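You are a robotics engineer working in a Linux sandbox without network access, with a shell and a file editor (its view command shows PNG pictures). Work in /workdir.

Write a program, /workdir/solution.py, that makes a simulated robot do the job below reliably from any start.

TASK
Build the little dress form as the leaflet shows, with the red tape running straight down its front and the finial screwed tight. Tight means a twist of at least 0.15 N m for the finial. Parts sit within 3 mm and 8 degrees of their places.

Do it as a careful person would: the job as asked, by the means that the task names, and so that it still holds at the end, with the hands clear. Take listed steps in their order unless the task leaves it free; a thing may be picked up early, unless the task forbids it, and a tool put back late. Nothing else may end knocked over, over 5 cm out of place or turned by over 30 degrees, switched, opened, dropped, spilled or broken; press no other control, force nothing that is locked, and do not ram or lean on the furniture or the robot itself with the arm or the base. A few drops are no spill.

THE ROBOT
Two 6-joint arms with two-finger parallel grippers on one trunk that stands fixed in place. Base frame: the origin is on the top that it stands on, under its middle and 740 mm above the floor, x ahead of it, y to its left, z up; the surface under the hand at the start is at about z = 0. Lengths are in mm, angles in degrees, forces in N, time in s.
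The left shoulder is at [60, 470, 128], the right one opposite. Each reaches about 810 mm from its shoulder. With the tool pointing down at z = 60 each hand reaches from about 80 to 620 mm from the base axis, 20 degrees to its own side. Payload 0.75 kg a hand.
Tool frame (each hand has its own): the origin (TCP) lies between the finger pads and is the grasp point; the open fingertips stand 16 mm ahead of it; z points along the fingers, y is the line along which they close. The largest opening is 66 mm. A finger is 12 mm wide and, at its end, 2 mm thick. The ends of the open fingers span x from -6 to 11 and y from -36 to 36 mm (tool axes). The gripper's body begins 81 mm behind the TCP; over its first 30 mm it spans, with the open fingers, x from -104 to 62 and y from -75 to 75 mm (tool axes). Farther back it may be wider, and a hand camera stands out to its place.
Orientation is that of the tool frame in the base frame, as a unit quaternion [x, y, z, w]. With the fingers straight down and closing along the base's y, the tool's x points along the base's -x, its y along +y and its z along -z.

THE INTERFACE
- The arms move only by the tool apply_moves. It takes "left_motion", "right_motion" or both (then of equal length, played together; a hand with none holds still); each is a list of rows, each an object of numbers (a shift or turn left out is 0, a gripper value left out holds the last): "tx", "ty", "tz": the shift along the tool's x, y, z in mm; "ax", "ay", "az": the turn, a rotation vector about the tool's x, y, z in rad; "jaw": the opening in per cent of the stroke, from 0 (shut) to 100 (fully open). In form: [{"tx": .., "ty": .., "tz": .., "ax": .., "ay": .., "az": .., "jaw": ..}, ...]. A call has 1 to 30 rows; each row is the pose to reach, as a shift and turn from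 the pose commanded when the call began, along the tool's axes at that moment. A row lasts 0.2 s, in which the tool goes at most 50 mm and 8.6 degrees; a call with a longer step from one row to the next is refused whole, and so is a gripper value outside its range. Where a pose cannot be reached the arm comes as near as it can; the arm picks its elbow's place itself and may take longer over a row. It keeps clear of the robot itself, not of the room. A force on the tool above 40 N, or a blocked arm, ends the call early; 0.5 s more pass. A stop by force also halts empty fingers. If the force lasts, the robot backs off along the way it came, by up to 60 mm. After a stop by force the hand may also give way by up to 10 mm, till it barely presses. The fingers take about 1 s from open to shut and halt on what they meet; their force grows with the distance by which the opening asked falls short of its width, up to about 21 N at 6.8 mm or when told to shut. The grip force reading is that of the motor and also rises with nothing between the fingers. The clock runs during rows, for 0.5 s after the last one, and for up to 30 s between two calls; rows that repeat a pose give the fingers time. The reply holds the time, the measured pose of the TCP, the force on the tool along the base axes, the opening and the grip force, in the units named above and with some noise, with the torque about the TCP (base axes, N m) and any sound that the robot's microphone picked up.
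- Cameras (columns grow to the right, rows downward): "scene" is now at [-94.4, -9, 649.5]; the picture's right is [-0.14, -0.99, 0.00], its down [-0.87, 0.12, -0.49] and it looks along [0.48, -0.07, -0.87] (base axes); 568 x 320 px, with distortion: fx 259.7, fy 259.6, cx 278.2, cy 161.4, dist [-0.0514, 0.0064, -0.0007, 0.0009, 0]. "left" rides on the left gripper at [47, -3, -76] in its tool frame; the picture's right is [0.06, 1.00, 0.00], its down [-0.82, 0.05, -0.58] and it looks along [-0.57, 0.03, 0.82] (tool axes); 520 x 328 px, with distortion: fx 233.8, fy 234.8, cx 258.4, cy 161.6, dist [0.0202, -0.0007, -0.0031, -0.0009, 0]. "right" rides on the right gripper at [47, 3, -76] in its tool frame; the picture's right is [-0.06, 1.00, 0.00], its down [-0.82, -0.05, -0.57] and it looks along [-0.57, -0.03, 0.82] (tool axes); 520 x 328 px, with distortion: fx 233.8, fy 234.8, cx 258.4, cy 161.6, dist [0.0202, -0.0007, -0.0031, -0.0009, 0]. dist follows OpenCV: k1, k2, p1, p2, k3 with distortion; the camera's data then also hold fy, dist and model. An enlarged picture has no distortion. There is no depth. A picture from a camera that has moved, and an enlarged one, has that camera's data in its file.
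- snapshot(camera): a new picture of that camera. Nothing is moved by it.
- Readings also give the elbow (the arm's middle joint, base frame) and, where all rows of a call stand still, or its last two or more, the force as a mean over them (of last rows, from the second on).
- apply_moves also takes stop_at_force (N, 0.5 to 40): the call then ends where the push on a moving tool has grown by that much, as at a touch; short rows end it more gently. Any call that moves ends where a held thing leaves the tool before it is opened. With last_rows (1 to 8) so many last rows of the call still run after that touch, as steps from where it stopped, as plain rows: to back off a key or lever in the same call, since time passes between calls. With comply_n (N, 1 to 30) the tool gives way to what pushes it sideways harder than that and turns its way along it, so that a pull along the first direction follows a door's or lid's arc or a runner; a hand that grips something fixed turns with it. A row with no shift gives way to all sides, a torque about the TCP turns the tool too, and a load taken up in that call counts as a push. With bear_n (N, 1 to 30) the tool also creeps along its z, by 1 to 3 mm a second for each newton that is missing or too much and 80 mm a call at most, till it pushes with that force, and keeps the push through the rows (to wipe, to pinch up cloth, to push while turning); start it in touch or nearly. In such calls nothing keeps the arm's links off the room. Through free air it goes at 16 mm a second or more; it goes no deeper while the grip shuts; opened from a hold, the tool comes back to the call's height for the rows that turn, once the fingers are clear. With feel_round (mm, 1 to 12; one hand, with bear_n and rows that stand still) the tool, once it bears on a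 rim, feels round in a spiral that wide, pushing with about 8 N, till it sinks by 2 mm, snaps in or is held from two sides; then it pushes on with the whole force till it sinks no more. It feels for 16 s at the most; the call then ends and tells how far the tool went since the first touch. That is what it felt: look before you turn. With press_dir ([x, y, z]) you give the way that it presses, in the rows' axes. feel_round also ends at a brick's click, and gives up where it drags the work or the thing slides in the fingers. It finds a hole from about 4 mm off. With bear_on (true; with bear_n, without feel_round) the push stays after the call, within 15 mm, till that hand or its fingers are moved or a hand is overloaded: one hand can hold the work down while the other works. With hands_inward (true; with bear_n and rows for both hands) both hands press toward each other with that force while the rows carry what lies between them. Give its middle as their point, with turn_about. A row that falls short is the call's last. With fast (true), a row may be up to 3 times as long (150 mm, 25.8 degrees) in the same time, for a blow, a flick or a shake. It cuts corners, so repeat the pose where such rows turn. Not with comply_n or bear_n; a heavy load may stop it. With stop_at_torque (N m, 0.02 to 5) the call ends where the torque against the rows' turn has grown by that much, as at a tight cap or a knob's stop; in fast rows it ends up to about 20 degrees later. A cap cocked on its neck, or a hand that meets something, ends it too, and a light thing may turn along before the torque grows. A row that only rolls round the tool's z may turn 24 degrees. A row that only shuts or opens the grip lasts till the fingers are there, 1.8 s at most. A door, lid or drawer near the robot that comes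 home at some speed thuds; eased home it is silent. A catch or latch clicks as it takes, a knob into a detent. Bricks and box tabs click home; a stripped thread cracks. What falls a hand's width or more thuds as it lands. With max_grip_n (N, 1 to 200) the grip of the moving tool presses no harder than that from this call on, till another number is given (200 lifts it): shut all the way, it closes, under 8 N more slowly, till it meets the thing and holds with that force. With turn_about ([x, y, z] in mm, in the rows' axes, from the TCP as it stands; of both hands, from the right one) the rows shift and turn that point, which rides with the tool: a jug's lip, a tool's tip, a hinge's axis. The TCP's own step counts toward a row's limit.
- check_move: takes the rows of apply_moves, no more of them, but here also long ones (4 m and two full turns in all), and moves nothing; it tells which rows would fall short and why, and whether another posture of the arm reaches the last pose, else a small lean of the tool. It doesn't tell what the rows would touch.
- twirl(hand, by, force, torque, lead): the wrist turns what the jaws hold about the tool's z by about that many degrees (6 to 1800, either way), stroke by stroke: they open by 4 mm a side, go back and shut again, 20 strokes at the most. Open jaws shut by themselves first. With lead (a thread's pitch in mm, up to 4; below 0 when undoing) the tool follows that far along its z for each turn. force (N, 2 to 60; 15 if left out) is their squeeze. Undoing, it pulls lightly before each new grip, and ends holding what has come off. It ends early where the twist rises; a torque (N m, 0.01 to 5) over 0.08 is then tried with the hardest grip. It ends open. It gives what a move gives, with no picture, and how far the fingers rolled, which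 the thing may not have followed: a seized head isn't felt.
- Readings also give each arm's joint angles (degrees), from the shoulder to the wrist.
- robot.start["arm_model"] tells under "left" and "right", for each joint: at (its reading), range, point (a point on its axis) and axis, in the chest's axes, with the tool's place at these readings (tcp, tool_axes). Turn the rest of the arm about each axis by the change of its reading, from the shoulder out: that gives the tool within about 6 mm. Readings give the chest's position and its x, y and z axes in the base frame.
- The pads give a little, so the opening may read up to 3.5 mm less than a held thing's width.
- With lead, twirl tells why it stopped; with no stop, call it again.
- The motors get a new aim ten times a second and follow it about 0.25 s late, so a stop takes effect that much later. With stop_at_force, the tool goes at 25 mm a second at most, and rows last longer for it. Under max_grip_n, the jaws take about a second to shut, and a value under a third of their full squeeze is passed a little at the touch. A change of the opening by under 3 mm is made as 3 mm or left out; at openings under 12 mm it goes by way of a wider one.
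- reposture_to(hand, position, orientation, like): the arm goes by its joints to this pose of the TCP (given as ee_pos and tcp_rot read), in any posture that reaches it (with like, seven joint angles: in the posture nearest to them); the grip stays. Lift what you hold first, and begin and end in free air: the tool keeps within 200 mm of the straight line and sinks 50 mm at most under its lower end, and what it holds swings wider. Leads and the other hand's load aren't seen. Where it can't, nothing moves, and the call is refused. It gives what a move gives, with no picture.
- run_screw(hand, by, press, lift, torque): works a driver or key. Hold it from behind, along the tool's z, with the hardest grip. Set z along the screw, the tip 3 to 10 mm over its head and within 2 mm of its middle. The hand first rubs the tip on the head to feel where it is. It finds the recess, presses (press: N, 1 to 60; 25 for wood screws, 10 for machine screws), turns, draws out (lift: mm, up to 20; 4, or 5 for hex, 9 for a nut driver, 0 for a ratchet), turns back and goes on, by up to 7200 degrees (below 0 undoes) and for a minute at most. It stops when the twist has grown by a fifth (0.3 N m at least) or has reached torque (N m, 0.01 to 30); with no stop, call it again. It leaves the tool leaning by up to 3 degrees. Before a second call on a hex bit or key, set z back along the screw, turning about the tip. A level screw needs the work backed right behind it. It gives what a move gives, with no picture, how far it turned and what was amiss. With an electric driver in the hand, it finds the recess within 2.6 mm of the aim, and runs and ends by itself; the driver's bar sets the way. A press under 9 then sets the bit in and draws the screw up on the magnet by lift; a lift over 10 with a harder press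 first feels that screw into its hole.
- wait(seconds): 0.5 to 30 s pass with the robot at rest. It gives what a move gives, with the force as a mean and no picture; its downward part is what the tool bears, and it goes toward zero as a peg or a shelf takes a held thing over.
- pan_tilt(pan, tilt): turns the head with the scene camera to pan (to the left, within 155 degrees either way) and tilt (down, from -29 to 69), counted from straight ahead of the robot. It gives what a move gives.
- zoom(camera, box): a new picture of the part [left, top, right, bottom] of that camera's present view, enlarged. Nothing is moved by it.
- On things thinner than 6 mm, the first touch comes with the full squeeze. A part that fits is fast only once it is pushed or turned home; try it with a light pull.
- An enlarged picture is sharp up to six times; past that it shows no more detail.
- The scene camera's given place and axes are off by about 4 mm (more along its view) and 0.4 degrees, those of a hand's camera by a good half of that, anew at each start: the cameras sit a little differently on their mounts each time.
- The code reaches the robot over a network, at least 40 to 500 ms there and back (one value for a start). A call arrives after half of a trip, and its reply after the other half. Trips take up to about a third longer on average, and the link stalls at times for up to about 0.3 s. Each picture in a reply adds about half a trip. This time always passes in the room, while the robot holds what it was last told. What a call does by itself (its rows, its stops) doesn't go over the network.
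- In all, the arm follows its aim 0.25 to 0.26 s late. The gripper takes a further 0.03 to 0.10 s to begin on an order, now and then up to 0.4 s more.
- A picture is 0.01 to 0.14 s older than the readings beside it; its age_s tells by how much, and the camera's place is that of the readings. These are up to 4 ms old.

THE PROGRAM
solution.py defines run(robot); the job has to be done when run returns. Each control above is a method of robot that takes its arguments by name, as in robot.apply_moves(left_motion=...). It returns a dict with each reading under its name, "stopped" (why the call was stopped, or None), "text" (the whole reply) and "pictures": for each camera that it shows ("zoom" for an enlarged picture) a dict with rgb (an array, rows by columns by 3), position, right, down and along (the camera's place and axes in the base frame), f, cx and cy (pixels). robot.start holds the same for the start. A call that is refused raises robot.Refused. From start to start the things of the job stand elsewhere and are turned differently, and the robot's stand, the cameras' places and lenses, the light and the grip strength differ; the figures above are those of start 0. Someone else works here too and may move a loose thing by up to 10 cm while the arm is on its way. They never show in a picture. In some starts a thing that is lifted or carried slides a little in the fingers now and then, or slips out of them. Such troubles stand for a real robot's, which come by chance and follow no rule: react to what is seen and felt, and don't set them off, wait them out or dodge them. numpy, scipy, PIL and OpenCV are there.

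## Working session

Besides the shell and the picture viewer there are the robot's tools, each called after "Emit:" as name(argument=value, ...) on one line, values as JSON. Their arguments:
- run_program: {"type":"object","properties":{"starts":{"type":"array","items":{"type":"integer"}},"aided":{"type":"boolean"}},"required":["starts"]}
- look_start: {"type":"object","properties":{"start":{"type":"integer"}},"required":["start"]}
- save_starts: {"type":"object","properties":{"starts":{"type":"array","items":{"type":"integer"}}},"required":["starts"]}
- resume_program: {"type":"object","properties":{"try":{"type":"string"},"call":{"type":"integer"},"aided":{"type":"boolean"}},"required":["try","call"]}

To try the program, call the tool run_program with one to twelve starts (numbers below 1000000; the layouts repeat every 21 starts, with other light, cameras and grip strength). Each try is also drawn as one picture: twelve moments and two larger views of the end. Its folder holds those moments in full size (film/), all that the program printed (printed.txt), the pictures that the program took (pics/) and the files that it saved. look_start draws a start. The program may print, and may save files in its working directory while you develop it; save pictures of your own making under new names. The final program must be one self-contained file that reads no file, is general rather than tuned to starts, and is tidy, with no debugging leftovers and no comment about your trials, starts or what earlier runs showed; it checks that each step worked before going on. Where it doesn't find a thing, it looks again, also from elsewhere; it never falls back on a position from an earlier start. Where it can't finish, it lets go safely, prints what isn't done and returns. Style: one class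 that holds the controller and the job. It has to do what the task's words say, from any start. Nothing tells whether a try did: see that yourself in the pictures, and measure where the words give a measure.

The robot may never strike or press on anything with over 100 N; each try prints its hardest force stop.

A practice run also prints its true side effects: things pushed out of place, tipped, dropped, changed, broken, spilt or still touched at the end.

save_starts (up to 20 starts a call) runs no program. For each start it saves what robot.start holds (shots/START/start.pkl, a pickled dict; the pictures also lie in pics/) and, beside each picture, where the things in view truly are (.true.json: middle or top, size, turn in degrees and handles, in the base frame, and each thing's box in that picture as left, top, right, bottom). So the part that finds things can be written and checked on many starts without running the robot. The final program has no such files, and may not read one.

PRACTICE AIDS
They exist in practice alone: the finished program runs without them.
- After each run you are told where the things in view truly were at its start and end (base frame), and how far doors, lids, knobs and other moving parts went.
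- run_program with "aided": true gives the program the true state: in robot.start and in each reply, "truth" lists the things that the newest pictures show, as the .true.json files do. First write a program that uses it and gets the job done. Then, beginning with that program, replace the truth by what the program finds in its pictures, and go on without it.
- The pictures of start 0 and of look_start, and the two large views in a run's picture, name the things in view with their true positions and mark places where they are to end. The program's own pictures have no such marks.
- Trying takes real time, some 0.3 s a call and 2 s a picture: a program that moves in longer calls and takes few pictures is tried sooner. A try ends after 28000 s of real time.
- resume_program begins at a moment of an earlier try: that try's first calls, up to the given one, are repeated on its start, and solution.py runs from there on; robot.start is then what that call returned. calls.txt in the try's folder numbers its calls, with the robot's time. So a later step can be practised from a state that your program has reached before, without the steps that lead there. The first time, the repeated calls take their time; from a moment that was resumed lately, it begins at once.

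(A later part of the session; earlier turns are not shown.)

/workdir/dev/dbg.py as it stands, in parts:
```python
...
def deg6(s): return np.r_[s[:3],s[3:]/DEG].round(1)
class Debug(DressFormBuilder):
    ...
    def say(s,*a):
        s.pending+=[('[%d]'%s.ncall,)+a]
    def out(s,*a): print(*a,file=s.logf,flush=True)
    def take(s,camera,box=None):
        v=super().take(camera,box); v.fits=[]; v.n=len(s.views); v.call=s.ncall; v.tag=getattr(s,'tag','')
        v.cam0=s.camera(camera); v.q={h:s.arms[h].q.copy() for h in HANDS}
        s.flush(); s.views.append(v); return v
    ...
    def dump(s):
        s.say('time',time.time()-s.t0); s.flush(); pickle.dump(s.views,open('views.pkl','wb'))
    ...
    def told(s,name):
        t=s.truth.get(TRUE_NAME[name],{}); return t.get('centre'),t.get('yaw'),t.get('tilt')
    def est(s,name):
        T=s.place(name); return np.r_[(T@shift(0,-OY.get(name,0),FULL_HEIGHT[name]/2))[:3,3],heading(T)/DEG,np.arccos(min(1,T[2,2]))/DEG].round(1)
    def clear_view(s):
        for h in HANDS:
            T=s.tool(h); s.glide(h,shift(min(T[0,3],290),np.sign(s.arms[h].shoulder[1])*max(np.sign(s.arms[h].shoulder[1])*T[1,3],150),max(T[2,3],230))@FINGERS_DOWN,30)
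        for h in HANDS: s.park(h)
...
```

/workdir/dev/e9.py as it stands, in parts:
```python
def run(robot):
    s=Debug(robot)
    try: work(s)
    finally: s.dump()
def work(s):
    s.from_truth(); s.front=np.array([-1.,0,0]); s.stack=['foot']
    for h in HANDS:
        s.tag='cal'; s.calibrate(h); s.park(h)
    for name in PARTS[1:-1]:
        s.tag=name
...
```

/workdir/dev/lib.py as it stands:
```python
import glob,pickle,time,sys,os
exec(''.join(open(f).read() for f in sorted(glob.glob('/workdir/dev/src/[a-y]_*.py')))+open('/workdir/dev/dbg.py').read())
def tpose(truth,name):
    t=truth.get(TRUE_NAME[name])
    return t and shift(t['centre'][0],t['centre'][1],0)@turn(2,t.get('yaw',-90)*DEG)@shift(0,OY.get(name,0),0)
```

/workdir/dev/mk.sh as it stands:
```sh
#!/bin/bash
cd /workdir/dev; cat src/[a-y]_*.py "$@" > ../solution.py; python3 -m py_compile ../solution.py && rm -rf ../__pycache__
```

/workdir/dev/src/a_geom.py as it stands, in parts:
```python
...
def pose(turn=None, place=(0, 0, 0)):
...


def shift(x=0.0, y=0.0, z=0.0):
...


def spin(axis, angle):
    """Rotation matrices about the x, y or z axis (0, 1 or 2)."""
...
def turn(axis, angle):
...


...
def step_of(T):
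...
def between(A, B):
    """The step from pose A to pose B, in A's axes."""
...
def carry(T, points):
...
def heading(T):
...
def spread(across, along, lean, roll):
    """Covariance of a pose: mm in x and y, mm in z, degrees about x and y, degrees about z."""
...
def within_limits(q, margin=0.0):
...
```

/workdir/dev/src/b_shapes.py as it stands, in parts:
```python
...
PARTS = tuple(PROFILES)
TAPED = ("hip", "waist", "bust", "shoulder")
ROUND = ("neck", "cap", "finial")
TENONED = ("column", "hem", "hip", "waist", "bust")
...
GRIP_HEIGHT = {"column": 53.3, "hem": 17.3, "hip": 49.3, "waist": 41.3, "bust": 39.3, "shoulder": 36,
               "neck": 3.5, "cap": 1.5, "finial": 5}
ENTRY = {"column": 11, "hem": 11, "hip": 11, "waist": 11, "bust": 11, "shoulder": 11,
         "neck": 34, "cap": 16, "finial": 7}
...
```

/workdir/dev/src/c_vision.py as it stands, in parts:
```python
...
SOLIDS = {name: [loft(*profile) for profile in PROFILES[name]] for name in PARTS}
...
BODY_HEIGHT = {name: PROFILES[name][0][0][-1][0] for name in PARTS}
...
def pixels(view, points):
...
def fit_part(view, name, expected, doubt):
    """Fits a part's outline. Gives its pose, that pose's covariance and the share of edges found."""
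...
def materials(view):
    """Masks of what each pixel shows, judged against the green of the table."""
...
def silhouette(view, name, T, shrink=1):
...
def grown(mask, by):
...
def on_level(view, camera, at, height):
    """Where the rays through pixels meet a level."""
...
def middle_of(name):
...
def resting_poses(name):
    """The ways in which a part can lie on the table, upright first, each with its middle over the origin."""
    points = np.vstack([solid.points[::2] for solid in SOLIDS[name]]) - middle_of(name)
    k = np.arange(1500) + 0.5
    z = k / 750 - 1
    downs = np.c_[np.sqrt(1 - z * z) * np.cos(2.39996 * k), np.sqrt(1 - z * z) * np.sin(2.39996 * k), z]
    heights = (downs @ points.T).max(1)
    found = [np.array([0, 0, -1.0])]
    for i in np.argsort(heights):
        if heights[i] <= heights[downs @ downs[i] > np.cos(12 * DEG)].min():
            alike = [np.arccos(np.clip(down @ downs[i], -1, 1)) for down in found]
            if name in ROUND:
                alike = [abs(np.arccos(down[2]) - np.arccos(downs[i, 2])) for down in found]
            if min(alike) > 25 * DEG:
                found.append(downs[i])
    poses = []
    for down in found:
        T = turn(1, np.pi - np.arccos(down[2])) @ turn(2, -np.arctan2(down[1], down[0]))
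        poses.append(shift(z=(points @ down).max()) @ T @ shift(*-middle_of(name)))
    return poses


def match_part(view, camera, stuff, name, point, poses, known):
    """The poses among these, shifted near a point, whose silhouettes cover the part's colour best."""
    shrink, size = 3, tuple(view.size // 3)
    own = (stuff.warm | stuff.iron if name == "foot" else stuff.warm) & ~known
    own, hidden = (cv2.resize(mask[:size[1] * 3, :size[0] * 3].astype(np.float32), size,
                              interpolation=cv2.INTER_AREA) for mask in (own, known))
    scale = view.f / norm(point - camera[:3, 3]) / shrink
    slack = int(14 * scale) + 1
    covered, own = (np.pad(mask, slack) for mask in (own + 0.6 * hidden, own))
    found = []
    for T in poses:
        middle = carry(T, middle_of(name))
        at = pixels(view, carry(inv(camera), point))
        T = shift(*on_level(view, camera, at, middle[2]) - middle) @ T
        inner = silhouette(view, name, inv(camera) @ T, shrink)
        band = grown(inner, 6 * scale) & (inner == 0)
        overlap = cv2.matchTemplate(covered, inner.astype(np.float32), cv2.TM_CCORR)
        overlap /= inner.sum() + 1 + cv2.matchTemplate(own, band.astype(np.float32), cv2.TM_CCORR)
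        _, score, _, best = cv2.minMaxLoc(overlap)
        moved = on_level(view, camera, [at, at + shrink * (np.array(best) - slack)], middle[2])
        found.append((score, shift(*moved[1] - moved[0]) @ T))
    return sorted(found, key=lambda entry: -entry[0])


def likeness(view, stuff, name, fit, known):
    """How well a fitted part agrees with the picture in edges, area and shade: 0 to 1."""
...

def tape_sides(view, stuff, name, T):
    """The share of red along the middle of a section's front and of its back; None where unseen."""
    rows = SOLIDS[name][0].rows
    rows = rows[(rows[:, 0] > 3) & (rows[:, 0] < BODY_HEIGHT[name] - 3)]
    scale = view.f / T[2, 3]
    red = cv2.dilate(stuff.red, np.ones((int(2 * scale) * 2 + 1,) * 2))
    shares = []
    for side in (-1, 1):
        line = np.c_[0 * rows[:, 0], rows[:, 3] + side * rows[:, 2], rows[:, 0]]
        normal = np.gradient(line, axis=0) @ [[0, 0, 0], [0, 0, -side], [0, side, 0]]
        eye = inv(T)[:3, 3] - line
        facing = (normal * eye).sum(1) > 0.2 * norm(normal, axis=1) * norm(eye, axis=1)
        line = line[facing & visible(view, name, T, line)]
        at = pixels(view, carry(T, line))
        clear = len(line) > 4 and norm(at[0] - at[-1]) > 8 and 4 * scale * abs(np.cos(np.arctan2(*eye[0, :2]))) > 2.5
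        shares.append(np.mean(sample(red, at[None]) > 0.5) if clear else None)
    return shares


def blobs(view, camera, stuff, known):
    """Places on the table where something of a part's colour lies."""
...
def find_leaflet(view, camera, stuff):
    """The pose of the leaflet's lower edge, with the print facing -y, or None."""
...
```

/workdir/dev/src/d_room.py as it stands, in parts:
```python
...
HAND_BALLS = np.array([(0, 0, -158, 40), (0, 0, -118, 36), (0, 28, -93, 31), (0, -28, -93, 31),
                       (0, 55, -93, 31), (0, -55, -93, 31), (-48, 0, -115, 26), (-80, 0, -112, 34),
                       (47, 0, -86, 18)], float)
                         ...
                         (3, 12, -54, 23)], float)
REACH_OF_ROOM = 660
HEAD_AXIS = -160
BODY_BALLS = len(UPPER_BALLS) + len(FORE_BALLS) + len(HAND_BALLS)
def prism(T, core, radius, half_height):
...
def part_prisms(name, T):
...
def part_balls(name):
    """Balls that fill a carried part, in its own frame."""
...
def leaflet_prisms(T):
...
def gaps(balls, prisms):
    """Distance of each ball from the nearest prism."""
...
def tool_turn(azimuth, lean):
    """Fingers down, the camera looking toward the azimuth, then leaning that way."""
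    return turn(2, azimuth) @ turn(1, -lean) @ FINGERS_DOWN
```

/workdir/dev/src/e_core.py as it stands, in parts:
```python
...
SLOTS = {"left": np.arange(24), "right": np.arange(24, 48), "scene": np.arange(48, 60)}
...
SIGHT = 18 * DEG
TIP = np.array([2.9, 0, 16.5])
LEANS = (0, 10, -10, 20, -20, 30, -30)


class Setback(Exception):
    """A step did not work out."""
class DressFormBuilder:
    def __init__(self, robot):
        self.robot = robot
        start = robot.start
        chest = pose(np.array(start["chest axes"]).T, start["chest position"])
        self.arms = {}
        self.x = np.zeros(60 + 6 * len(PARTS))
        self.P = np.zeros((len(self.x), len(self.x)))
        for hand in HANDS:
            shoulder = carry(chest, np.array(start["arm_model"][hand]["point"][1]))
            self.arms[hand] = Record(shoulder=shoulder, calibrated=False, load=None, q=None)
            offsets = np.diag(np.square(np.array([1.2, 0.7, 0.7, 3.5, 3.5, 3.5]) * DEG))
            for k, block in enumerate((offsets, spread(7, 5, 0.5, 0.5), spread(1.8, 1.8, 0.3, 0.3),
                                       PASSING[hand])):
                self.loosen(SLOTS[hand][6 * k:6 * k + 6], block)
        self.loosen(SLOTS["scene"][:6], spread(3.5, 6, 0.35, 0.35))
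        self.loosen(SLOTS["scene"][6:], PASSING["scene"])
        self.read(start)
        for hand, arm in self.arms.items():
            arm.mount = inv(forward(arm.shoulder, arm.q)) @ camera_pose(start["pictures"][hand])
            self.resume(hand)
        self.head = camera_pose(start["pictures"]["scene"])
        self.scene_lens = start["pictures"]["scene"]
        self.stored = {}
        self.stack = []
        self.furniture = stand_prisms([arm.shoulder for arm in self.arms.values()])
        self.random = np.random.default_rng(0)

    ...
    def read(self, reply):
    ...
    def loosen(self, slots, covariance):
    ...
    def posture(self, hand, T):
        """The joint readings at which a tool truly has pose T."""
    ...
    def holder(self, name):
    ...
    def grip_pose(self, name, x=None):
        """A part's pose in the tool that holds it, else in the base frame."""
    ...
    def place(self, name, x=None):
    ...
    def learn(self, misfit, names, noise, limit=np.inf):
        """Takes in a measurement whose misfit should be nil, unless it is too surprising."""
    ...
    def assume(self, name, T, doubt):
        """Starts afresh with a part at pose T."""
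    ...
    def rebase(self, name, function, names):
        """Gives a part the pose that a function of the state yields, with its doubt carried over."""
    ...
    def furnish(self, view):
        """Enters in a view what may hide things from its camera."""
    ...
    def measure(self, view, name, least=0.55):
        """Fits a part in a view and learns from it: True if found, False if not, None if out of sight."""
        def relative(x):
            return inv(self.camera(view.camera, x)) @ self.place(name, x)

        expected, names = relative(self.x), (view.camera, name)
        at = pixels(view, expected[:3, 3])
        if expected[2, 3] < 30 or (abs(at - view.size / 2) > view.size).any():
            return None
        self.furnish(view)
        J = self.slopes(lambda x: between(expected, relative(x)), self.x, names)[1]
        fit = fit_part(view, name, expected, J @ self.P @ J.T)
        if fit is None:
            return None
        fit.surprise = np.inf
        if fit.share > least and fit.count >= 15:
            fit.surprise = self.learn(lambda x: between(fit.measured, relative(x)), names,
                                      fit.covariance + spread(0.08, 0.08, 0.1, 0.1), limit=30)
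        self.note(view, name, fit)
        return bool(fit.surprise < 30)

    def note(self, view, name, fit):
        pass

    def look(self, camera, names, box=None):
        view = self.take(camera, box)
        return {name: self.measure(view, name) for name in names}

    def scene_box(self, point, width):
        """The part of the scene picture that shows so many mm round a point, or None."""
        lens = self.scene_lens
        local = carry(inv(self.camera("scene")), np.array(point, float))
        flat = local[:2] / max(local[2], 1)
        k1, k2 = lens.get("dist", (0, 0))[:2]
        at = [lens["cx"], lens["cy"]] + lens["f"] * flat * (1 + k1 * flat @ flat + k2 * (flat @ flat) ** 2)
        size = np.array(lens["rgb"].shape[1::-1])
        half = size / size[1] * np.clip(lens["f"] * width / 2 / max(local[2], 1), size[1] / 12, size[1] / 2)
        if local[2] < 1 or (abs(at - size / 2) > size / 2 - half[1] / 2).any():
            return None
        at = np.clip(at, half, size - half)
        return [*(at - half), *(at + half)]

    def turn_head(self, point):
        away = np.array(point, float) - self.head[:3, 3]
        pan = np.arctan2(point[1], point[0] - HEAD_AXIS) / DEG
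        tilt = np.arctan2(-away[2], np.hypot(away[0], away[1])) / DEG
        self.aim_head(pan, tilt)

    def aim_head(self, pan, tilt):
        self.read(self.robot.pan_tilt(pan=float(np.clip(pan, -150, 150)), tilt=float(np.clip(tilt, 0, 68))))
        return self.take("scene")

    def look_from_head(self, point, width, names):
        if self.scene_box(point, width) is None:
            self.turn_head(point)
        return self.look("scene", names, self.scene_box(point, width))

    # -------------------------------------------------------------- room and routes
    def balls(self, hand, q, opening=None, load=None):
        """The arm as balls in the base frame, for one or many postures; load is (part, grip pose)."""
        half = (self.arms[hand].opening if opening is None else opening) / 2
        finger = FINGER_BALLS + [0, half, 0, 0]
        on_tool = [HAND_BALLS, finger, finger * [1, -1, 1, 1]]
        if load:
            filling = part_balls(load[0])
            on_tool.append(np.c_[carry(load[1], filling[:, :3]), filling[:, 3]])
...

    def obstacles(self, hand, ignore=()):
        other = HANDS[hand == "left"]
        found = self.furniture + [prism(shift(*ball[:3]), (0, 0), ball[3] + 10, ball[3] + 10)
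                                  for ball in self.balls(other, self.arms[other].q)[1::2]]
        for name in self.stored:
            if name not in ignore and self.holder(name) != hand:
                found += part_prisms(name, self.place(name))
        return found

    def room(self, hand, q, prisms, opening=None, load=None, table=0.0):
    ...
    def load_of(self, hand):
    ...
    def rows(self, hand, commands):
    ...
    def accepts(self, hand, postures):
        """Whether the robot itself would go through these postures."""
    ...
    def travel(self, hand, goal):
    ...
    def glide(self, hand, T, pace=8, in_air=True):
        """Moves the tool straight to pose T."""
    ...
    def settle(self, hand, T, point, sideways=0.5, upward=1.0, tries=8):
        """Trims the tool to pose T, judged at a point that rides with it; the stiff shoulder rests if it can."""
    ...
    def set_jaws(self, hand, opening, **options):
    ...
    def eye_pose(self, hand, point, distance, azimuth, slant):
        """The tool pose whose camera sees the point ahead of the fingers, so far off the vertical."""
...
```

```bash
cd /workdir/dev; cp -r src src_old1; python3 - <<'E'
import re
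def sub(f,a,b,n=1):
    s=open(f).read(); assert a in s,(f,a); open(f,'w').write(s.replace(a,b)); 
f='src/c_vision.py'
sub(f,'''            if name in ROUND:
                alike = [abs(np.arccos(down[2]) - np.arccos(downs[i, 2])) for down in found]
            if min(alike) > 25 * DEG:''','''            if name in ROUND:
                alike = [abs(np.arccos(down[2]) - np.arccos(downs[i, 2])) for down in found]
            if min(alike) > 25 * DEG and (downs[i, 2] < 0.99 or name in TENONED[1:]):''')
sub(f,'''def match_part(view''','''RESTING = {name: resting_poses(name) for name in PARTS[1:]} | {"foot": [pose()]}


def match_part(view''')
sub(f,'''def tape_sides(''','''def guesses(view, camera, stuff, name, point, rests, known):
    """Fits of a part that rests in one of these ways near a point, as (likeness, pose)."""
    matches = []
    for rest in rests:
        upright = rest[2, 2] > 0.999
        turns = np.arange(24 if not upright else 12 if name in TAPED + ("hem",) else 1) * 15 * DEG
        best = match_part(view, camera, stuff, name, point, [turn(2, a) @ rest for a in turns], known)
        if not upright:
            matches += [(score, T, spread(3, 3, 7, 10)) for score, T in best[:2]]
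            continue
        turns = range(0, 180, 30) if name in PARTS[:2] else (0, 180) if name in TAPED else (0,)
        matches += [(best[0][0], best[0][1] @ turn(2, a * DEG), spread(2, 2, 0.5, 0.1 if name in ROUND else 10))
                    for a in turns]
    found = []
    for score, T, doubt in sorted(matches, key=lambda match: -match[0])[:8]:
        fit = fit_part(view, name, inv(camera) @ T, doubt) if score > 0.55 else None
        if fit:
            found.append((likeness(view, stuff, name, fit, known), camera @ fit.pose))
    return found


def tape_sides(''')
f='src/e_core.py'
sub(f,'''        self.scene_lens = start["pictures"]["scene"]
        self.stored = {}
        self.stack = []
''','''        self.lenses = start["pictures"]
        self.stored = {}
        self.stack = []
        self.tape_seen = set()
        self.front = None
        self.failed_grips = []
''')
s=open(f).read()
a=s.index('    def scene_box('); b=s.index('    def turn_head')
s=s[:a]+'''    def box(self, camera, point, width):
        """The part of a camera's picture that shows so many mm round a point, or None."""
        lens = self.lenses[camera]
        local = carry(inv(self.camera(camera)), np.array(point, float))
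        flat = local[:2] / max(local[2], 1)
        k1, k2 = lens.get("dist", (0, 0))[:2]
        at = [lens["cx"], lens["cy"]] + lens["f"] * flat * (1 + k1 * flat @ flat + k2 * (flat @ flat) ** 2)
        size = np.array(lens["rgb"].shape[1::-1])
        half = size / size[1] * np.clip(lens["f"] * width / 2 / max(local[2], 1), size[1] / 12, size[1] / 2)
        if local[2] < 1 or (abs(at - size / 2) > size / 2 - half[1] / 2).any():
            return None
        at = np.clip(at, half, size - half)
        return [*(at - half), *(at + half)]

'''+s[b:]
a=s.index('    def look_from_head('); b=s.index('    # -------------------------------------------------------------- room and routes')
s=s[:a]+'''    def close_up(self, point, width):
        """An enlarged picture from the head, which turns if it has to."""
        if self.box("scene", point, width) is None:
            self.turn_head(point)
        return self.take("scene", self.box("scene", point, width))

'''+s[b:]
a=s.index('    def look(self'); b=s.index('    def box(')
s=s[:a]+'''    def track(self, view, name, doubt):
        """Measures a part that may have shifted by about the doubt."""
        found = self.measure(view, name)
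        if found is False:
            self.loosen(SLOTS[name], doubt)
            found = self.measure(view, name)
        return found

    def middle(self, name):
        return carry(self.place(name), middle_of(name))

'''+s[b:]
s=s.replace('''    def obstacles(self, hand, ignore=()):
        other = HANDS[hand == "left"]
        found = self.furniture + [prism(shift(*ball[:3]), (0, 0), ball[3] + 10, ball[3] + 10)
                                  for ball in self.balls(other, self.arms[other].q)[1::2]]
        for name in self.stored:
            if name not in ignore and self.holder(name) != hand:
                found += part_prisms(name, self.place(name))
        return found
''','''    def things(self, but=None):
        """The furniture and the parts that are not in a hand."""
        names = [name for name in self.stored if name != but and not self.holder(name)]
        return self.furniture + [found for name in names for found in part_prisms(name, self.place(name))]

    def obstacles(self, hand):
        other = other_hand(hand)
        balls = self.balls(other, self.arms[other].q, load=self.load_of(other))
        return self.things() + [prism(shift(*ball[:3]), (0, 0), ball[3] + 10, ball[3] + 10) for ball in balls[1::2]]
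''')
s=s.replace('''        self.note(view, name, fit)
''','''        self.note(view, name, fit)
        if fit.surprise < 30 and name in TAPED and name not in self.tape_seen:
            self.read_tape(view, name)
''')
s=s.replace('''    def note(self''','''    def read_tape(self, view, name):
        """Turns the belief about a section round if its tape shows on the other side."""
        front, back = tape_sides(view, materials(view), name, inv(self.camera(view.camera)) @ self.place(name))
        red, plain = ([share is not None and test(share) for share in (front, back)]
                      for test in (lambda share: share > 0.6, lambda share: share < 0.1))
        self.say("tape", name, front, back)
        if (red[0] or plain[1]) != (red[1] or plain[0]):
            self.tape_seen.add(name)
            if red[1] or plain[0]:
                offset = 2 * np.mean(SOLIDS[name][0].rows[:, 3])
                self.rebase(name, lambda x: self.grip_pose(name, x) @ shift(y=offset) @ turn(2, np.pi), (name,))
                self.loosen(SLOTS[name], spread(1.5, 0.1, 0.1, 1.5))
                self.measure(view, name)

    def note(self''')
s=s.replace('''LEANS = (0, 10, -10, 20, -20, 30, -30)
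''','''LOOSE = spread(3, 3, 5, 5)


def other_hand(hand):
    return HANDS[hand == "left"]
''')
s=s.replace("calibrated=False, load=None, q=None","calibrated=False, load=None, q=None, parked=None")
open(f,'w').write(s)
E
cat > src/f_job.py <<'E'

    def park(self, hand):
        arm = self.arms[hand]
        if arm.parked is None or abs(arm.q - arm.parked).max() > 3 * DEG:
            self.travel(hand, self.posture(hand, shift(260, arm.shoulder[1], 300) @ FINGERS_DOWN))
            arm.parked = arm.q

    def clear_view(self):
        """Takes the hands aside by a way that is free wherever the parts and the leaflet stand."""
        for hand, arm in self.arms.items():
            (x, y, z), side = self.tool(hand)[:3, 3], np.sign(arm.shoulder[1])
            self.glide(hand, shift(min(x, 290), side * max(side * y, 150), max(z, 230)) @ FINGERS_DOWN, 30)
        for hand in HANDS:
            self.park(hand)

    def viewpoints(self, hand, point, distances, slants, azimuths=(-np.pi, np.pi)):
        """Postures from which the hand's camera sees the point, the nearest first."""
        draw, arm = self.random.uniform, self.arms[hand]
        found = [self.posture(hand, self.eye_pose(hand, point, draw(*distances), draw(*azimuths),
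                                                  draw(*slants) * DEG)) for _ in range(80)]
        found = np.array([q for q in found if within_limits(q, 4 * DEG)]).reshape(-1, 6)
        room = self.room(hand, found, self.things(), load=self.load_of(hand))
        found = found[room > (25 if arm.calibrated else 50)]
        return found[np.argsort(norm((found - arm.q) * [2, 2, 2, 2, 2, 1], axis=1))]

    def hover(self, point, distances, slants, azimuths=(-np.pi, np.pi)):
        """Brings the camera of a free hand to see a point; gives that hand, or None."""
        for hand in sorted(HANDS, key=lambda hand: norm(self.arms[hand].shoulder - point)):
            choice = self.viewpoints(hand, point, distances, slants, azimuths)
            if len(choice) and not self.arms[hand].load:
                self.park(other_hand(hand))
                self.travel(hand, choice[0])
                return hand

    # -------------------------------------------------------------- finding things
    def missing(self):
        return [name for name in PARTS if name not in self.stored]

    def forget(self, name):
        self.stored.pop(name, None)
        self.tape_seen.discard(name)
        if name in self.stack:
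            del self.stack[self.stack.index(name):]

    def find_front(self):
        """The form is to face the way that the leaflet faces."""
        for pan, tilt in ((0, 50), (0, 68), (45, 55), (-45, 55), (110, 68), (-110, 68), (150, 68), (-150, 68)):
            view = self.aim_head(pan, tilt)
            leaflet = find_leaflet(view, self.camera("scene"), materials(view))
            if leaflet is not None:
                self.furniture += leaflet_prisms(leaflet)
                self.front = -leaflet[:3, 1]
                return
        raise Setback("the leaflet was not found")

    def known_pixels(self, view):
        mask = np.zeros(view.size[::-1], bool)
        for name in self.stored:
            T = inv(self.camera(view.camera)) @ self.place(name)
            if T[2, 3] > 80:
                mask |= grown(silhouette(view, name, T), 2 * view.f / T[2, 3])
        return mask

    def adopt(self, view, name, T):
        """Takes in a part newly seen at pose T; one that stands clear of others stands flat on the table."""
        balls = part_balls(name)
        clear = gaps(np.c_[carry(T, balls[:, :3]), balls[:, 3] - 2], self.things()[len(self.furniture):]
                     or self.furniture).min() > 0
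        if T[2, 2] > np.cos(6 * DEG) and abs(T[2, 3]) < 8 and clear:
            x, y, _ = on_level(view, self.camera(view.camera),
                               pixels(view, carry(inv(self.camera(view.camera)), T[:3, 3])), 0)
            self.assume(name, shift(x, y) @ turn(2, heading(T)), spread(5, 0.1, 0.1, 3))
        else:
            self.assume(name, T, spread(6, 6, 6, 6))
        if not self.measure(view, name):
            self.forget(name)

    def identify(self, camera, point):
        """Looks closely at a place, and takes in the missing part that lies there, if any."""
        box = self.box(camera, point, 150)
        if box is None:
            return
        view = self.take(camera, box)
        self.furnish(view)
        eye, stuff, known = self.camera(camera), materials(view), self.known_pixels(view)
        found = [(0, None, None)]
        for rests in (slice(1), slice(1, None)):
            found += [(score, name, T) for name in self.missing()
                      for score, T in guesses(view, eye, stuff, name, point, RESTING[name][rests], known)]
            score, name, T = max(found, key=lambda guess: guess[0])
            if len(self.missing()) > 3 and score > 0.65:
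                break
        self.say("identify", point.round(), [(n, round(s, 2), T is not None and round(T[2, 2], 2)) for s, n, T in sorted(found, key=lambda g: -g[0])[:4]])
        if score > 0.58:
            self.adopt(view, name, T)

    def seek_on_stack(self, camera):
        """Looks whether the part that comes next lies on the stack, seated or not."""
        self.count_stack()
        while self.stack and len(self.stack) < len(PARTS) and PARTS[len(self.stack)] in self.missing():
            name = PARTS[len(self.stack)]
            box = self.box(camera, carry(self.seat(name), middle_of(name)), 130)
            if box is None:
                return
            view = self.take(camera, box)
            self.furnish(view)
            into, found = inv(self.camera(camera)), []
            for angle in (0, np.pi)[:1 + (name in TAPED)]:
                for rise in (0, ENTRY[name] / 2, ENTRY[name]):
                    fit = fit_part(view, name, into @ self.seat(name) @ turn(2, angle) @ shift(z=rise), LOOSE / 4)
                    found += [(fit.share, fit.pose)] if fit else []
            share, T = max(found, key=lambda guess: guess[0], default=(0, None))
            if share < 0.7:
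                return
            self.assume(name, inv(into) @ T, LOOSE)
            if not self.measure(view, name):
                return self.forget(name)
            self.count_stack()

    def lookouts(self, hands_first):
        """Brings a camera to one place after the other, and names it each time."""
        head = [(0, 68), (0, 50), (40, 62), (-40, 62), (100, 68), (-100, 68)]
        spots = [(x, y, 0) for x in (200, 40, 340) for y in (0, 170, -170, 340, -340)]
        for pan, tilt in [] if hands_first else head:
            self.aim_head(pan, tilt)
            yield "scene"
        for spot in sorted(spots, key=lambda spot: norm(spot - self.last_seen)):
            hand = self.hover(np.array(spot), (270, 330), (5, 30))
            if hand:
                yield hand

    def survey(self, hands_first=False):
        """Finds the parts whose places are not known."""
        lookouts = self.lookouts(hands_first)
        while self.missing():
            camera = next(lookouts, None)
            if camera is None:
                raise Setback("not found: " + ", ".join(self.missing()))
            self.seek_on_stack(camera)
            view = self.take(camera)
            for point in blobs(view, self.camera(camera), materials(view), self.known_pixels(view)):
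                if self.missing() and all(norm(self.middle(name) - point) > 15 for name in self.stored):
                    self.identify(camera, point)
        self.count_stack()

    def review(self):
        """Checks from the head that each part still is where it is believed to be."""
        for name in PARTS:
            if name in self.stored and not self.holder(name):
                view = self.close_up(self.middle(name), 150 if name == "foot" else 110)
                if self.track(view, name, spread(1.5, 1, 1.5, 3)) is False:
                    self.last_seen = self.middle(name)
                    self.forget(name)

    def calibrate(self, hand):
        """Looks at the foot and its neighbours from many sides, which shows the arm's errors."""
        arm = self.arms[hand]
        self.park(other_hand(hand))
        for _ in range(12):
            foot = self.place("foot")[:3, 3]
            spot = foot + (len(arm.used) % 2) * 0.35 * (arm.shoulder - foot) * [1, 1, 0]
            choice = self.viewpoints(hand, spot, (200, 320), (5, 50))
            if not len(choice):
                continue
            apart = [norm((choice - q) * [2, 2, 2, 2, 2, 1], axis=1) for q in arm.used]
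            self.travel(hand, choice[np.min(apart, axis=0).argmax() if apart else 0])
            view = self.take(hand)
            near = sorted(self.stored, key=lambda name: (name != "foot", -SOLIDS[name][0].high[0]))
            if any([self.measure(view, name) for name in near]):
                arm.used.append(arm.q)
                arm.calibrated = len(arm.used) >= 3
            if len(arm.used) >= 7:
                return
        raise Setback(f"the {hand} hand's camera does not make out the parts")

    def find_tape(self, name):
        """Looks at a section from its front or back until it is clear where the tape is."""
        for attempt in range(6):
            if name in self.tape_seen:
                return
            azimuth = heading(self.place(name)) + (0.5 + attempt) * np.pi
            hand = self.hover(self.middle(name), (150, 260), (35, 65), (azimuth - 0.7, azimuth + 0.7))
            if hand and self.track(self.take(hand), name, LOOSE) is False:
                raise Setback(f"the {name} is not where it was")
        if name not in self.tape_seen:
            raise Setback(f"the tape of the {name} was not seen")
E
cat > src/g_build.py <<'E'

    # -------------------------------------------------------------- the stack
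    def seat(self, name, x=None):
        """The pose in which a part sits on the one before it, its tape to the front."""
        below = PARTS[PARTS.index(name) - 1]
        backwards = self.place(below)[:3, 1] @ self.front > 0
        return self.place(below, x) @ shift(z=BODY_HEIGHT[below]) @ turn(2, np.pi * backwards)

    def seat_turns(self, name):
        return np.arange(24 if name in ROUND else 1 if name in TAPED else 2) * (15 if name in ROUND else 180) * DEG

    def off_seat(self, name, x=None):
        """A part's step from its seat; a turn that makes no difference to it is left out."""
        T = inv(self.seat(name, x)) @ self.place(name, x)
        angle = heading(T) if name in ROUND else 0 if name in TAPED else np.pi * round(heading(T) / np.pi)
        return step_of(T @ turn(2, -angle))

    def count_stack(self):
        """Adds to the stack the parts that are seen to sit on it."""
        for name in PARTS[len(self.stack):]:
            if name not in self.stored or self.holder(name):
                return
            if name != "foot":
                off = self.off_seat(name)
                high = ENTRY[name] + 1 if name == "finial" else 3
                if norm(off[:2]) > 3 or not -3 < off[2] < high or norm(off[3:]) > 7 * DEG:
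                    return
                if name != "finial":
                    self.learn(lambda x: self.off_seat(name, x), (name, self.stack[-1]), spread(0.5, 0.15, 0.2, 3))
            self.stack.append(name)

    def in_the_way(self):
        """The highest part that lies on the stack without belonging there, if any."""
        axis = self.place("foot")[:2, 3]
        found = [name for name in self.stored if name not in self.stack and not self.holder(name)
                 and norm(self.middle(name)[:2] - axis) < 45]
        return max(found, key=lambda name: self.middle(name)[2], default=None)

    # -------------------------------------------------------------- planning a grip
    def fits(self, hand, poses, prisms, opening):
        """The least room round the arm at these tool poses; -inf if one is out of reach."""
        run = np.array([self.posture(hand, T) for T in poses])
        if not all(within_limits(q, 2 * DEG) for q in run):
            return -np.inf
        return self.room(hand, run, prisms, opening, table=15).min()

    def pick_options(self, name, T):
        """The grips that an arm can take on a part at pose T, the best first."""
        prisms, found = self.things(but=name), []
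        for grip in grips(name, T[2, 2] > np.cos(20 * DEG)):
            tool = T @ grip.tool
            if tool[2, 2] > -0.45 or abs(tool[2, 1]) > 0.5:
                continue
            poses = tool, tool @ shift(z=-25), tool @ shift(z=-60), shift(z=25) @ tool
            for hand in HANDS:
                for opening in (66, min(grip.width + 14, 66)):
                    corners = TIP + [(x, y, 0) for x in (-5, 5) for y in (-opening / 2 - 2, opening / 2 + 2)]
                    room = self.fits(hand, poses, prisms, opening)
                    if room > -4 and carry(tool, corners)[:, 2].min() > 0.7:
                        q = self.posture(hand, tool)
                        cost = grip.cost + 10 * np.exp(-room / 6) + (opening < 66) + 2 * abs(tool[2, 1])
                        cost += sum(4 * np.exp(-norm(q - tried) / 0.4) for tried in self.failed_grips)
                        found.append(Record(cost=cost, hand=hand, grip=grip.tool, opening=opening))
                    if room > 8 or room == -np.inf:
                        break
        return sorted(found, key=lambda option: option.cost)

    def seat_plan(self, name, hand, grip):
        """How well a hand with this grip sets the part on the stack, and the turn it gives the part."""
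        prisms, seat, best = self.things(but=name), self.seat(name), (np.inf, 0)
        for angle in self.seat_turns(name):
            T = seat @ turn(2, angle) @ grip
            q = self.posture(hand, shift(z=ENTRY[name] + 8) @ T)
            cost = abs(q[5]) / (120 * DEG) + 3 * np.exp(-(q[2] - LOWEST[2]) / (12 * DEG))
            if cost < best[0] and self.fits(hand, (T, shift(z=ENTRY[name] + 14) @ T), prisms, 50) > 5:
                best = cost, angle
        return best

    def direct_grip(self, name, T):
        """The best grip that takes a part from pose T straight to its seat, or None."""
        best = None
        for option in self.pick_options(name, T):
            if best and option.cost > best.cost:
                break
            option.cost += self.seat_plan(name, option.hand, option.grip)[0]
            if option.cost < (best.cost if best else np.inf):
                best = option
        return best

    def table_plan(self, name, hand, grip, onward):
        """The tool pose that sets a part on a free spot as upright as may be, or None.

        With onward, an upright part is to be within reach of a grip that takes it to its seat.
        """
        prisms, foot = self.things(but=name), self.place("foot")[:3, 3]
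        spots = np.array([(x, y, 20, 0) for x in range(80, 281, 25) for y in range(-300, 301, 30)], float)
        merit = np.minimum(gaps(spots, prisms), 85) - 0.1 * norm(spots[:, :3] - foot, axis=1)
        spots = spots[np.argsort(-merit)][:40]
        spots = spots[gaps(spots, prisms) > SOLIDS[name][0].high[0] + 10]
        points = np.vstack([solid.points[::5] for solid in SOLIDS[name]])
        lean = np.arctan2(-grip[2, 0], -grip[2, 2])
        for tilt in np.arange(0, 101, 10) * DEG:
            tool = grip @ turn(1, -np.sign(lean) * tilt)
            part = tool @ inv(grip)
            part = inv(part)
            part = shift(*-carry(part, middle_of(name)) * [1, 1, 0]) @ part
            part = shift(z=-carry(part, points)[:, 2].min()) @ part
            if (carry(part @ grip, HAND_BALLS[:, :3])[:, 2] - HAND_BALLS[:, 3]).min() < 8:
                continue
            for x, y, _, _ in spots:
                for angle in self.random.permutation(12) * 30 * DEG:
                    T = shift(x, y) @ turn(2, angle) @ part
                    poses = T @ grip, shift(z=25) @ T @ grip, T @ grip @ shift(z=-40)
                    if self.fits(hand, poses, prisms, 66) > 12:
                        direct = self.direct_grip(name, T) if onward and tilt == 0 else None
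                        if tilt or not onward or (direct and direct.cost < 5):
                            return T @ grip
        return None

    def choose_grip(self, name, onward):
        T = self.place(name)
        upright = T[2, 2] > np.cos(20 * DEG)
        option = self.direct_grip(name, T) if upright and onward else None
        if option:
            return option
        for option in self.pick_options(name, T)[:12]:
            if self.table_plan(name, option.hand, option.grip, onward and upright) is not None:
                return option
        raise Setback(f"no hand can take the {name}")

    # -------------------------------------------------------------- picking up and letting go
    def attach(self, name, hand):
        self.rebase(name, lambda x: inv(self.tool(hand, x)) @ self.place(name, x), (hand, name))
        self.arms[hand].load = name

    def pick(self, name, option):
        hand, grip = option.hand, option.grip
        self.park(other_hand(hand))
        self.failed_grips.append(self.posture(hand, self.place(name) @ grip))
        self.travel(hand, self.posture(hand, self.place(name) @ grip @ shift(z=-60)))
        if abs(self.arms[hand].opening - option.opening) > 3:
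            self.set_jaws(hand, option.opening)
        if not self.accepts(hand, [self.posture(hand, self.place(name) @ grip)]):
            raise Setback(f"the arm does not reach the {name}")
        for back in (22, 3, 0):
            if not self.track(self.take(hand), name, LOOSE):
                raise Setback(f"the {name} is not where it was")
            if back:
                self.glide(hand, self.place(name) @ grip @ shift(z=-back), 12)
        self.settle(hand, self.place(name) @ grip, TIP, 0.8, 1.0)
        self.set_jaws(hand, 0)
        self.upright = self.place(name)[2, 2] > np.cos(20 * DEG)
        self.attach(name, hand)
        self.loosen(SLOTS[name], spread(1.0, 0.7, 1.5, 2))
        self.glide(hand, shift(z=25) @ self.tool(hand), 8)
        self.check_load(hand)
        self.failed_grips.clear()

    def check_load(self, hand, view=None):
        name = self.arms[hand].load
        self.loosen(SLOTS[name], spread(0.2, 0.3, 0.3, 0.3))
        if self.arms[hand].opening < 2 or not self.track(view or self.take(hand), name, 2 * LOOSE):
            raise Setback(f"the {name} is not in the hand")

    def let_go(self, hand):
        """Opens the fingers by a little first, so that the part comes to rest between them."""
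        arm, name = self.arms[hand], self.arms[hand].load
        self.rebase(name, lambda x: self.place(name, x), (hand, name))
        arm.load = None
        for more in (5, 12):
            self.set_jaws(hand, arm.opening + more)

    def put_down(self, hand, onward):
        name = self.arms[hand].load
        T = self.table_plan(name, hand, inv(self.grip_pose(name)), onward and self.upright)
        if T is None:
            T = self.table_plan(name, hand, inv(self.grip_pose(name)), False)
        if T is None:
            raise Setback(f"there is no room to put the {name} down")
        self.travel(hand, self.posture(hand, shift(z=25) @ T))
        self.check_load(hand)
        lowest = min(carry(self.place(name), solid.points)[:, 2].min() for solid in SOLIDS[name])
        T = shift(z=-lowest) @ self.tool(hand)
        for rise in (4, -1.5):
            self.glide(hand, shift(z=rise) @ T, 5, in_air=rise > 0)
        self.let_go(hand)
        self.set_jaws(hand, 66)
        self.glide(hand, self.tool(hand) @ shift(z=-40), 12)
        self.loosen(SLOTS[name], spread(1, 1, 1.5, 2))
        if not (self.upright and self.track(self.take(hand), name, LOOSE)):
            self.last_seen = self.middle(name)
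            self.forget(name)

    # -------------------------------------------------------------- setting on the stack
    def watch_joint(self, name, hand):
        """Looks at the carried part and the top of the stack from the hand and from the head."""
        view = self.take(hand)
        self.check_load(hand, view)
        seen = [self.measure(view, other) for other in self.stack[::-1]]
        view = self.close_up(self.seat(name)[:3, 3] + [0, 0, 8], 110)
        self.measure(view, name)
        seen += [self.track(view, other, spread(1, 0.2, 0.5, 2)) for other in self.stack[:-3:-1]]
        if not any(seen):
            raise Setback("the stack is not where it was")

    def over_seat(self, name, angle, rise):
        """The tool pose that holds the carried part so high over its seat."""
        return self.seat(name) @ turn(2, angle) @ shift(z=rise) @ inv(self.grip_pose(name))

    def set_on(self, name, hand, angle):
        entry = ENTRY[name]
        self.travel(hand, self.posture(hand, self.over_seat(name, angle, entry + 14)))
        self.watch_joint(name, hand)
        for attempt in range(8):
            self.glide(hand, self.over_seat(name, angle, entry + 4), 5)
            self.watch_joint(name, hand)
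            point = self.grip_pose(name)[:3, 3]
            aside = shift(*0.6 * (attempt > 1) * spin(2, 2.4 * attempt)[0])
            ok = self.settle(hand, aside @ self.over_seat(name, angle, entry + 2), point, 0.3, 1.2)
            self.say("over", ok, deg6(self.off_seat(name)), self.reply[hand + "_force"])
            self.glide(hand, aside @ self.over_seat(name, angle, entry - 4), 2, in_air=False)
            self.say("in", deg6(self.off_seat(name)), self.reply[hand + "_force"])
            if self.off_seat(name)[2] < entry - 2:
                break
            self.glide(hand, self.over_seat(name, angle, entry + 8), 5)
        else:
            raise Setback(f"the {name} does not go on")
        for rise in (max(entry - 16, 2), 2, -1.5, -3.5)[entry < 19:]:
            if self.off_seat(name)[2] > 0.5:
                self.glide(hand, self.over_seat(name, angle, rise), 3, in_air=False)
                self.say("down", rise, deg6(self.off_seat(name)), self.reply[hand + "_force"], self.told(name))
        self.let_go(hand)
        self.glide(hand, shift(z=14) @ self.tool(hand), 8)
        self.set_jaws(hand, 66)
        self.loosen(SLOTS[name], spread(0.7, 1, 1, 1.5))
        for other in self.stack[1:]:
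            self.loosen(SLOTS[other], spread(0.2, 0.02, 0.05, 0.7))
        found = self.track(self.take(hand), name, LOOSE)
        self.say("set", found, deg6(self.off_seat(name)), self.est(name), self.told(name))
        self.count_stack()
        if not found or name not in self.stack:
            raise Setback(f"the {name} does not sit right")

    # -------------------------------------------------------------- the steps in their order
    def advance(self):
        """Brings the next part one step nearer to its seat."""
        wanted = PARTS[len(self.stack)]
        name = next((arm.load for arm in self.arms.values() if arm.load), None) or self.in_the_way() or wanted
        onward = name == wanted
        if not self.holder(name):
            if onward and name in TAPED and self.place(name)[2, 2] > np.cos(20 * DEG):
                self.find_tape(name)
            option = self.choose_grip(name, onward)
            self.say("grip", name, option.hand, round(option.cost, 1), option.opening, round(np.degrees(np.arccos(-option.grip[2, 2]))))
            self.pick(name, option)
            self.say("held", deg6(between(inv(option.grip), self.grip_pose(name))), self.arms[option.hand].opening)
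        hand = self.holder(name)
        cost, angle = self.seat_plan(name, hand, inv(self.grip_pose(name)))
        if onward and self.upright and np.isfinite(cost) and not self.in_the_way():
            self.set_on(name, hand, angle)
        else:
            self.put_down(hand, onward)

    def withdraw(self, hand):
        """Frees a hand from whatever it is at, and parks it."""
        arm = self.arms[hand]
        if arm.load:
            try:
                self.check_load(hand)
            except Setback:
                name, self.last_seen = arm.load, self.middle(arm.load)
                arm.load = None
                self.forget(name)
        if not arm.load and arm.opening < 60:
            self.set_jaws(hand, arm.opening + 12)
        if arm.parked is None or abs(arm.q - arm.parked).max() > 3 * DEG:
            for rise in (45, 30, 15):
                if within_limits(self.posture(hand, shift(z=rise) @ self.tool(hand))):
                    self.glide(hand, shift(z=rise) @ self.tool(hand), 8)
                    break
        if not arm.load and arm.opening < 60:
            self.set_jaws(hand, 66)
        self.park(hand)

    def recover(self):
        for hand in sorted(HANDS, key=lambda hand: self.arms[hand].q[1], reverse=True):
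            self.withdraw(hand)
        self.review()

    def build(self):
        self.clear_view()
        self.find_front()
        setbacks, shaken = 0, False
        while len(self.stack) < len(PARTS) - 1:
            try:
                if shaken:
                    self.recover()
                    shaken = False
                self.survey(hands_first=len(self.failed_grips) % 3 == 2)
                for hand in HANDS:
                    if len(self.arms[hand].used) < 7:
                        self.calibrate(hand)
                self.advance()
            except Setback as setback:
                setbacks, shaken = setbacks + 1, True
                self.say("SETBACK", setback)
                if setbacks > 8:
                    raise
E
python3 - <<'E'
def sub(f,a,b):
    s=open(f).read(); assert a in s,(f,a); open(f,'w').write(s.replace(a,b))
sub('/workdir/dev/src/e_core.py','parked=None)','parked=None, used=[])')
sub('/workdir/dev/src/e_core.py','        self.failed_grips = []\n','        self.failed_grips = []\n        self.last_seen = np.zeros(3)\n        self.upright = True\n')
sub('/workdir/dev/src/e_core.py','TIP = np.array([2.9, 0, 16.5])\n','')
sub('/workdir/dev/src/d_room.py','REACH_OF_ROOM = 660\n','TIP = np.array([2.9, 0, 16.5])\nREACH_OF_ROOM = 660\n')
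sub('/workdir/dev/src/d_room.py','''    return turn(2, azimuth) @ turn(1, -lean) @ FINGERS_DOWN
''','''    return turn(2, azimuth) @ turn(1, -lean) @ FINGERS_DOWN


def grips(name, upright):
    """Tool poses in a part's frame: from above by its tenon or rod, and if it lies, also by its body."""
    found, any_way = [], range(0, 360, 15)
    for azimuth in (0, 90, 180, 270) if name in TENONED else any_way:
        crosswise = name in TENONED and azimuth % 180 > 0
        width = 20 if crosswise else 2 * SOLIDS[name][name not in ROUND].high[1]
        for lean in range(-30, 31, 10) if upright else range(-50, 51, 10):
            tool = (shift(z=GRIP_HEIGHT[name] + 4.7 * abs(np.sin(lean * DEG)))
                    @ tool_turn(azimuth * DEG, lean * DEG) @ shift(*-TIP))
            if upright or name in TAPED:
                found.append(Record(tool=tool, width=width, cost=abs(lean) / 10 + 2 * crosswise))
    for height in () if upright else BODY_GRIPS[name]:
        for azimuth in any_way if name in ROUND + ("column",) else (0, 180):
            for lean in range(-180, 180, 10):
                for depth in (2, 7):
                    tool = shift(z=height) @ tool_turn(azimuth * DEG, lean * DEG) @ shift(*(0, 0, depth) - TIP)
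                    found.append(Record(tool=tool, width=2 * SOLIDS[name][0].high[1],
                                        cost=abs(lean) / 10 - depth / 7))
    return found
''')
sub('/workdir/dev/src/b_shapes.py','ENTRY = {','''BODY_GRIPS = {"column": (47, 26), "hem": (8,), "hip": (18,), "waist": (6,), "bust": (20,), "shoulder": (8,),
              "neck": (9,), "cap": (4.5,), "finial": (11,)}
ENTRY = {''')
sub('/workdir/dev/src/g_build.py','''            tool = grip @ turn(1, -np.sign(lean) * tilt)
            part = tool @ inv(grip)
            part = inv(part)
''','''            part = grip @ turn(1, np.sign(lean) * tilt) @ inv(grip)
''')
s=open('/workdir/dev/dbg.py').read()
a=s.index('    def clear_view(s)'); b=s.index('def run(robot)')
s=s[:a]+'''    def advance(s):
        s.tag=PARTS[len(s.stack)]; return super().advance()
    def calibrate(s,h):
        if not any(a.used for a in s.arms.values()):
            for n in PARTS: s.say('found',n,s.est(n),s.told(n),n in s.tape_seen)
            s.say('front',s.front)
        s.tag='cal'; return super().calibrate(h)
    def recover(s):
        s.tag='recover'; return super().recover()
'''+s[b:]
s=s.replace('''    finally: s.dump()''','''    except Exception:
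        import traceback; s.say(traceback.format_exc()); print(traceback.format_exc()[-300:])
    finally: s.dump()''')
open('/workdir/dev/dbg.py','w').write(s)
E
cat > e10.py <<'E'
def work(s):
    s.build()
E
cat > t1.py <<'E'
from lib import *
# sign check of the tilt in table_plan
for l in (-120,-50,50,120):
    grip=tool_turn(0.3,l*DEG); lean=np.arctan2(-grip[2,0],-grip[2,2])
    part=grip@turn(1,np.sign(lean)*20*DEG)@inv(grip)
    print(l,lean/DEG,np.degrees(np.arccos(-(part@grip)[2,2])))
for n in ('column','hip'):
    t=time.time(); print(len(grips(n,False)),len(grips(n,True)),time.time()-t)
E
python3 t1.py; ./mk.sh dbg.py e10.py; timeout 300 python3 smoke.py 0 2>&1 | tail -5; tail -30 /tmp/smoke/log.txt | cut -c1-200
```

```text
-120 -119.99999999999996 99.99999999999997
-50 -49.999999999999986 29.99999999999998
50 50.00000000000001 30.000000000000004
120 120.00000000000001 100.0
3456 28 0.09358572959899902
188 28 0.006718158721923828
Traceback (most recent call last):
  File "/workdir/dev/smoke.py", line 23, in <module>
    runpy.run_path('/workdir/solution.py')['run'](R())
    ~~~~~~~~~~~~~~~~~~~~~~~~~~~~~~~~~~~~~~^^^^^^^
KeyError: 'run'
   [6] v 0 scene  
   [8] v 1 scene  
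   [9] v 2 scene foot foot:0.90/67/1
   [10] v 3 scene column column:0.83/20/1
   [11] v 4 scene hem hem:0.94/34/1
   [12] v 5 scene hip hip:0.93/36/1
   [13] v 6 scene waist waist:0.90/32/3
   [14] v 7 scene bust bust:0.82/32/2
   [15] v 8 scene shoulder shoulder:0.79/23/13
   [16] v 9 scene neck 
   [17] v 10 scene cap 
   [18] v 11 scene finial 
   [20] v 12 left cal foot:0.29/51/inf shoulder:0.53/16/inf hem:0.53/21/inf waist:0.35/21/inf column:0.15/16/inf
   [22] v 13 left cal foot:0.38/53/inf shoulder:0.48/15/inf hem:0.56/22/14 hip:0.02/2/inf column:0.38/9/inf cap:0.32/12/inf neck:0.34/10/inf
   [24] v 14 left cal foot:0.43/27/inf hip:0.35/20/inf bust:0.40/14/inf column:0.56/10/inf cap:0.15/6/inf finial:0.37/17/inf neck:0.58/22/8
   [27] v 15 left cal foot:0.18/40/inf hip:0.22/17/inf bust:0.16/7/inf
   [29] v 16 left cal foot:0.14/33/inf hip:0.23/19/inf bust:0.58/32/61
   [31] v 17 left cal foot:0.13/35/inf hip:0.26/17/inf waist:0.30/19/inf column:0.37/41/inf cap:0.40/15/inf
   [33] v 18 left cal foot:0.13/23/inf hip:0.17/10/inf waist:0.18/18/inf column:0.17/17/inf cap:0.23/10/inf finial:0.43/8/inf
   [35] v 19 left cal foot:0.15/30/inf hip:0.25/20/inf bust:0.33/16/inf
   [37] v 20 left cal foot:0.12/30/inf hip:0.28/25/inf bust:0.28/16/inf
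   [39] v 21 left cal foot:0.17/40/inf hip:0.28/23/inf bust:0.36/18/inf
   [41] v 22 left cal foot:0.08/25/inf hip:0.24/17/inf column:0.44/32/inf cap:0.34/16/inf
   [43] v 23 left cal foot:0.15/34/inf hip:0.24/22/inf bust:0.50/27/inf column:0.14/10/inf
   [45] v 24 left cal foot:0.16/36/inf hip:0.24/18/inf bust:0.14/6/inf
   [47] v 25 left cal foot:0.12/33/inf hip:0.16/15/inf bust:0.52/25/inf
[47] time 8.381235361099243Traceback (most recent call last):
  File "<stdin>", line 40, in <module>
ValueError: substring not found
```

```bash
cd /workdir/dev; grep -n "def run\|def work" dbg.py e9.py; python3 - <<'E'
s=open('/workdir/dev/dbg.py').read()
a=s.index('    def clear_view(s)')
s=s[:a]+'''    def advance(s):
        s.tag=PARTS[len(s.stack)]; return super().advance()
    def calibrate(s,h):
        if not any(a.used for a in s.arms.values()):
            for n in PARTS: s.say('found',n,s.est(n),s.told(n),n in s.tape_seen)
            s.say('front',s.front)
        s.tag='cal'; return super().calibrate(h)
    def recover(s):
        s.tag='recover'; return super().recover()
def run(robot):
    s=Debug(robot)
    try: work(s)
    except Exception:
        import traceback; s.say(traceback.format_exc()); print(traceback.format_exc()[-200:])
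    finally: s.dump()
'''
open('/workdir/dev/dbg.py','w').write(s)
E
./mk.sh dbg.py e10.py; timeout 300 python3 smoke.py 0 2>&1 | tail -5; tail -40 /tmp/smoke/log.txt | cut -c1-200
```

```text
e9.py:1:def run(robot):
e9.py:5:def work(s):
[1228] identify [ 4. 13. 18.] [(None, 0, False)]
   [1231] v 1099 right recover 
   [1232] v 1100 right recover 
[1232] identify [ 442. -113.   18.] [(None, 0, False)]
   [1233] v 1101 right recover 
[1233] identify [447.  71.  18.] [(None, 0, False)]
   [1234] v 1102 right recover 
[1234] identify [ 522. -102.   18.] [(None, 0, False)]
   [1235] v 1103 right recover 
[1235] identify [506. 100.  18.] [(None, 0, False)]
   [1236] v 1104 right recover 
[1236] identify [15. 43. 18.] [(None, 0, False)]
   [1237] v 1105 right recover 
[1237] identify [560. 190.  18.] [(None, 0, False)]
   [1238] v 1106 right recover 
[1238] identify [127. -26.  18.] [('finial', np.float64(0.1), np.float64(0.19)), ('finial', np.float64(0.08), np.float64(-0.61)), (None, 0, False)]
   [1241] v 1107 left recover 
   [1242] v 1108 left recover 
[1242] identify [ 588. -106.   18.] [(None, 0, False)]
   [1243] v 1109 left recover 
[1243] identify [493. -62.  18.] [(None, 0, False)]
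   [1244] v 1110 left recover 
[1244] identify [ 156. -157.   18.] [(None, 0, False)]
   [1245] v 1111 left recover 
[1245] identify [  82. -239.   18.] [(None, 0, False)]
   [1247] v 1112 left recover 
   [1248] v 1113 left recover 
[1248] identify [-359.  362.   18.] [(None, 0, False)]
   [1249] v 1114 left recover 
[1249] identify [-402.  406.   18.] [(None, 0, False)]
   [1250] v 1115 left recover 
[1250] identify [-218.  379.   18.] [(None, 0, False)]
   [1251] v 1116 left recover 
[1251] identify [-120.  364.   18.] [(None, 0, False)]
   [1252] v 1117 left recover 
[1252] identify [-526.  584.   18.] [(None, 0, False)]
   [1253] v 1118 left recover 
[1253] identify [-229.  364.   18.] [(None, 0, False)]
   [1254] v 1119 left recover 
[1254] identify [174. 535.  18.] [(None, 0, False)]
```

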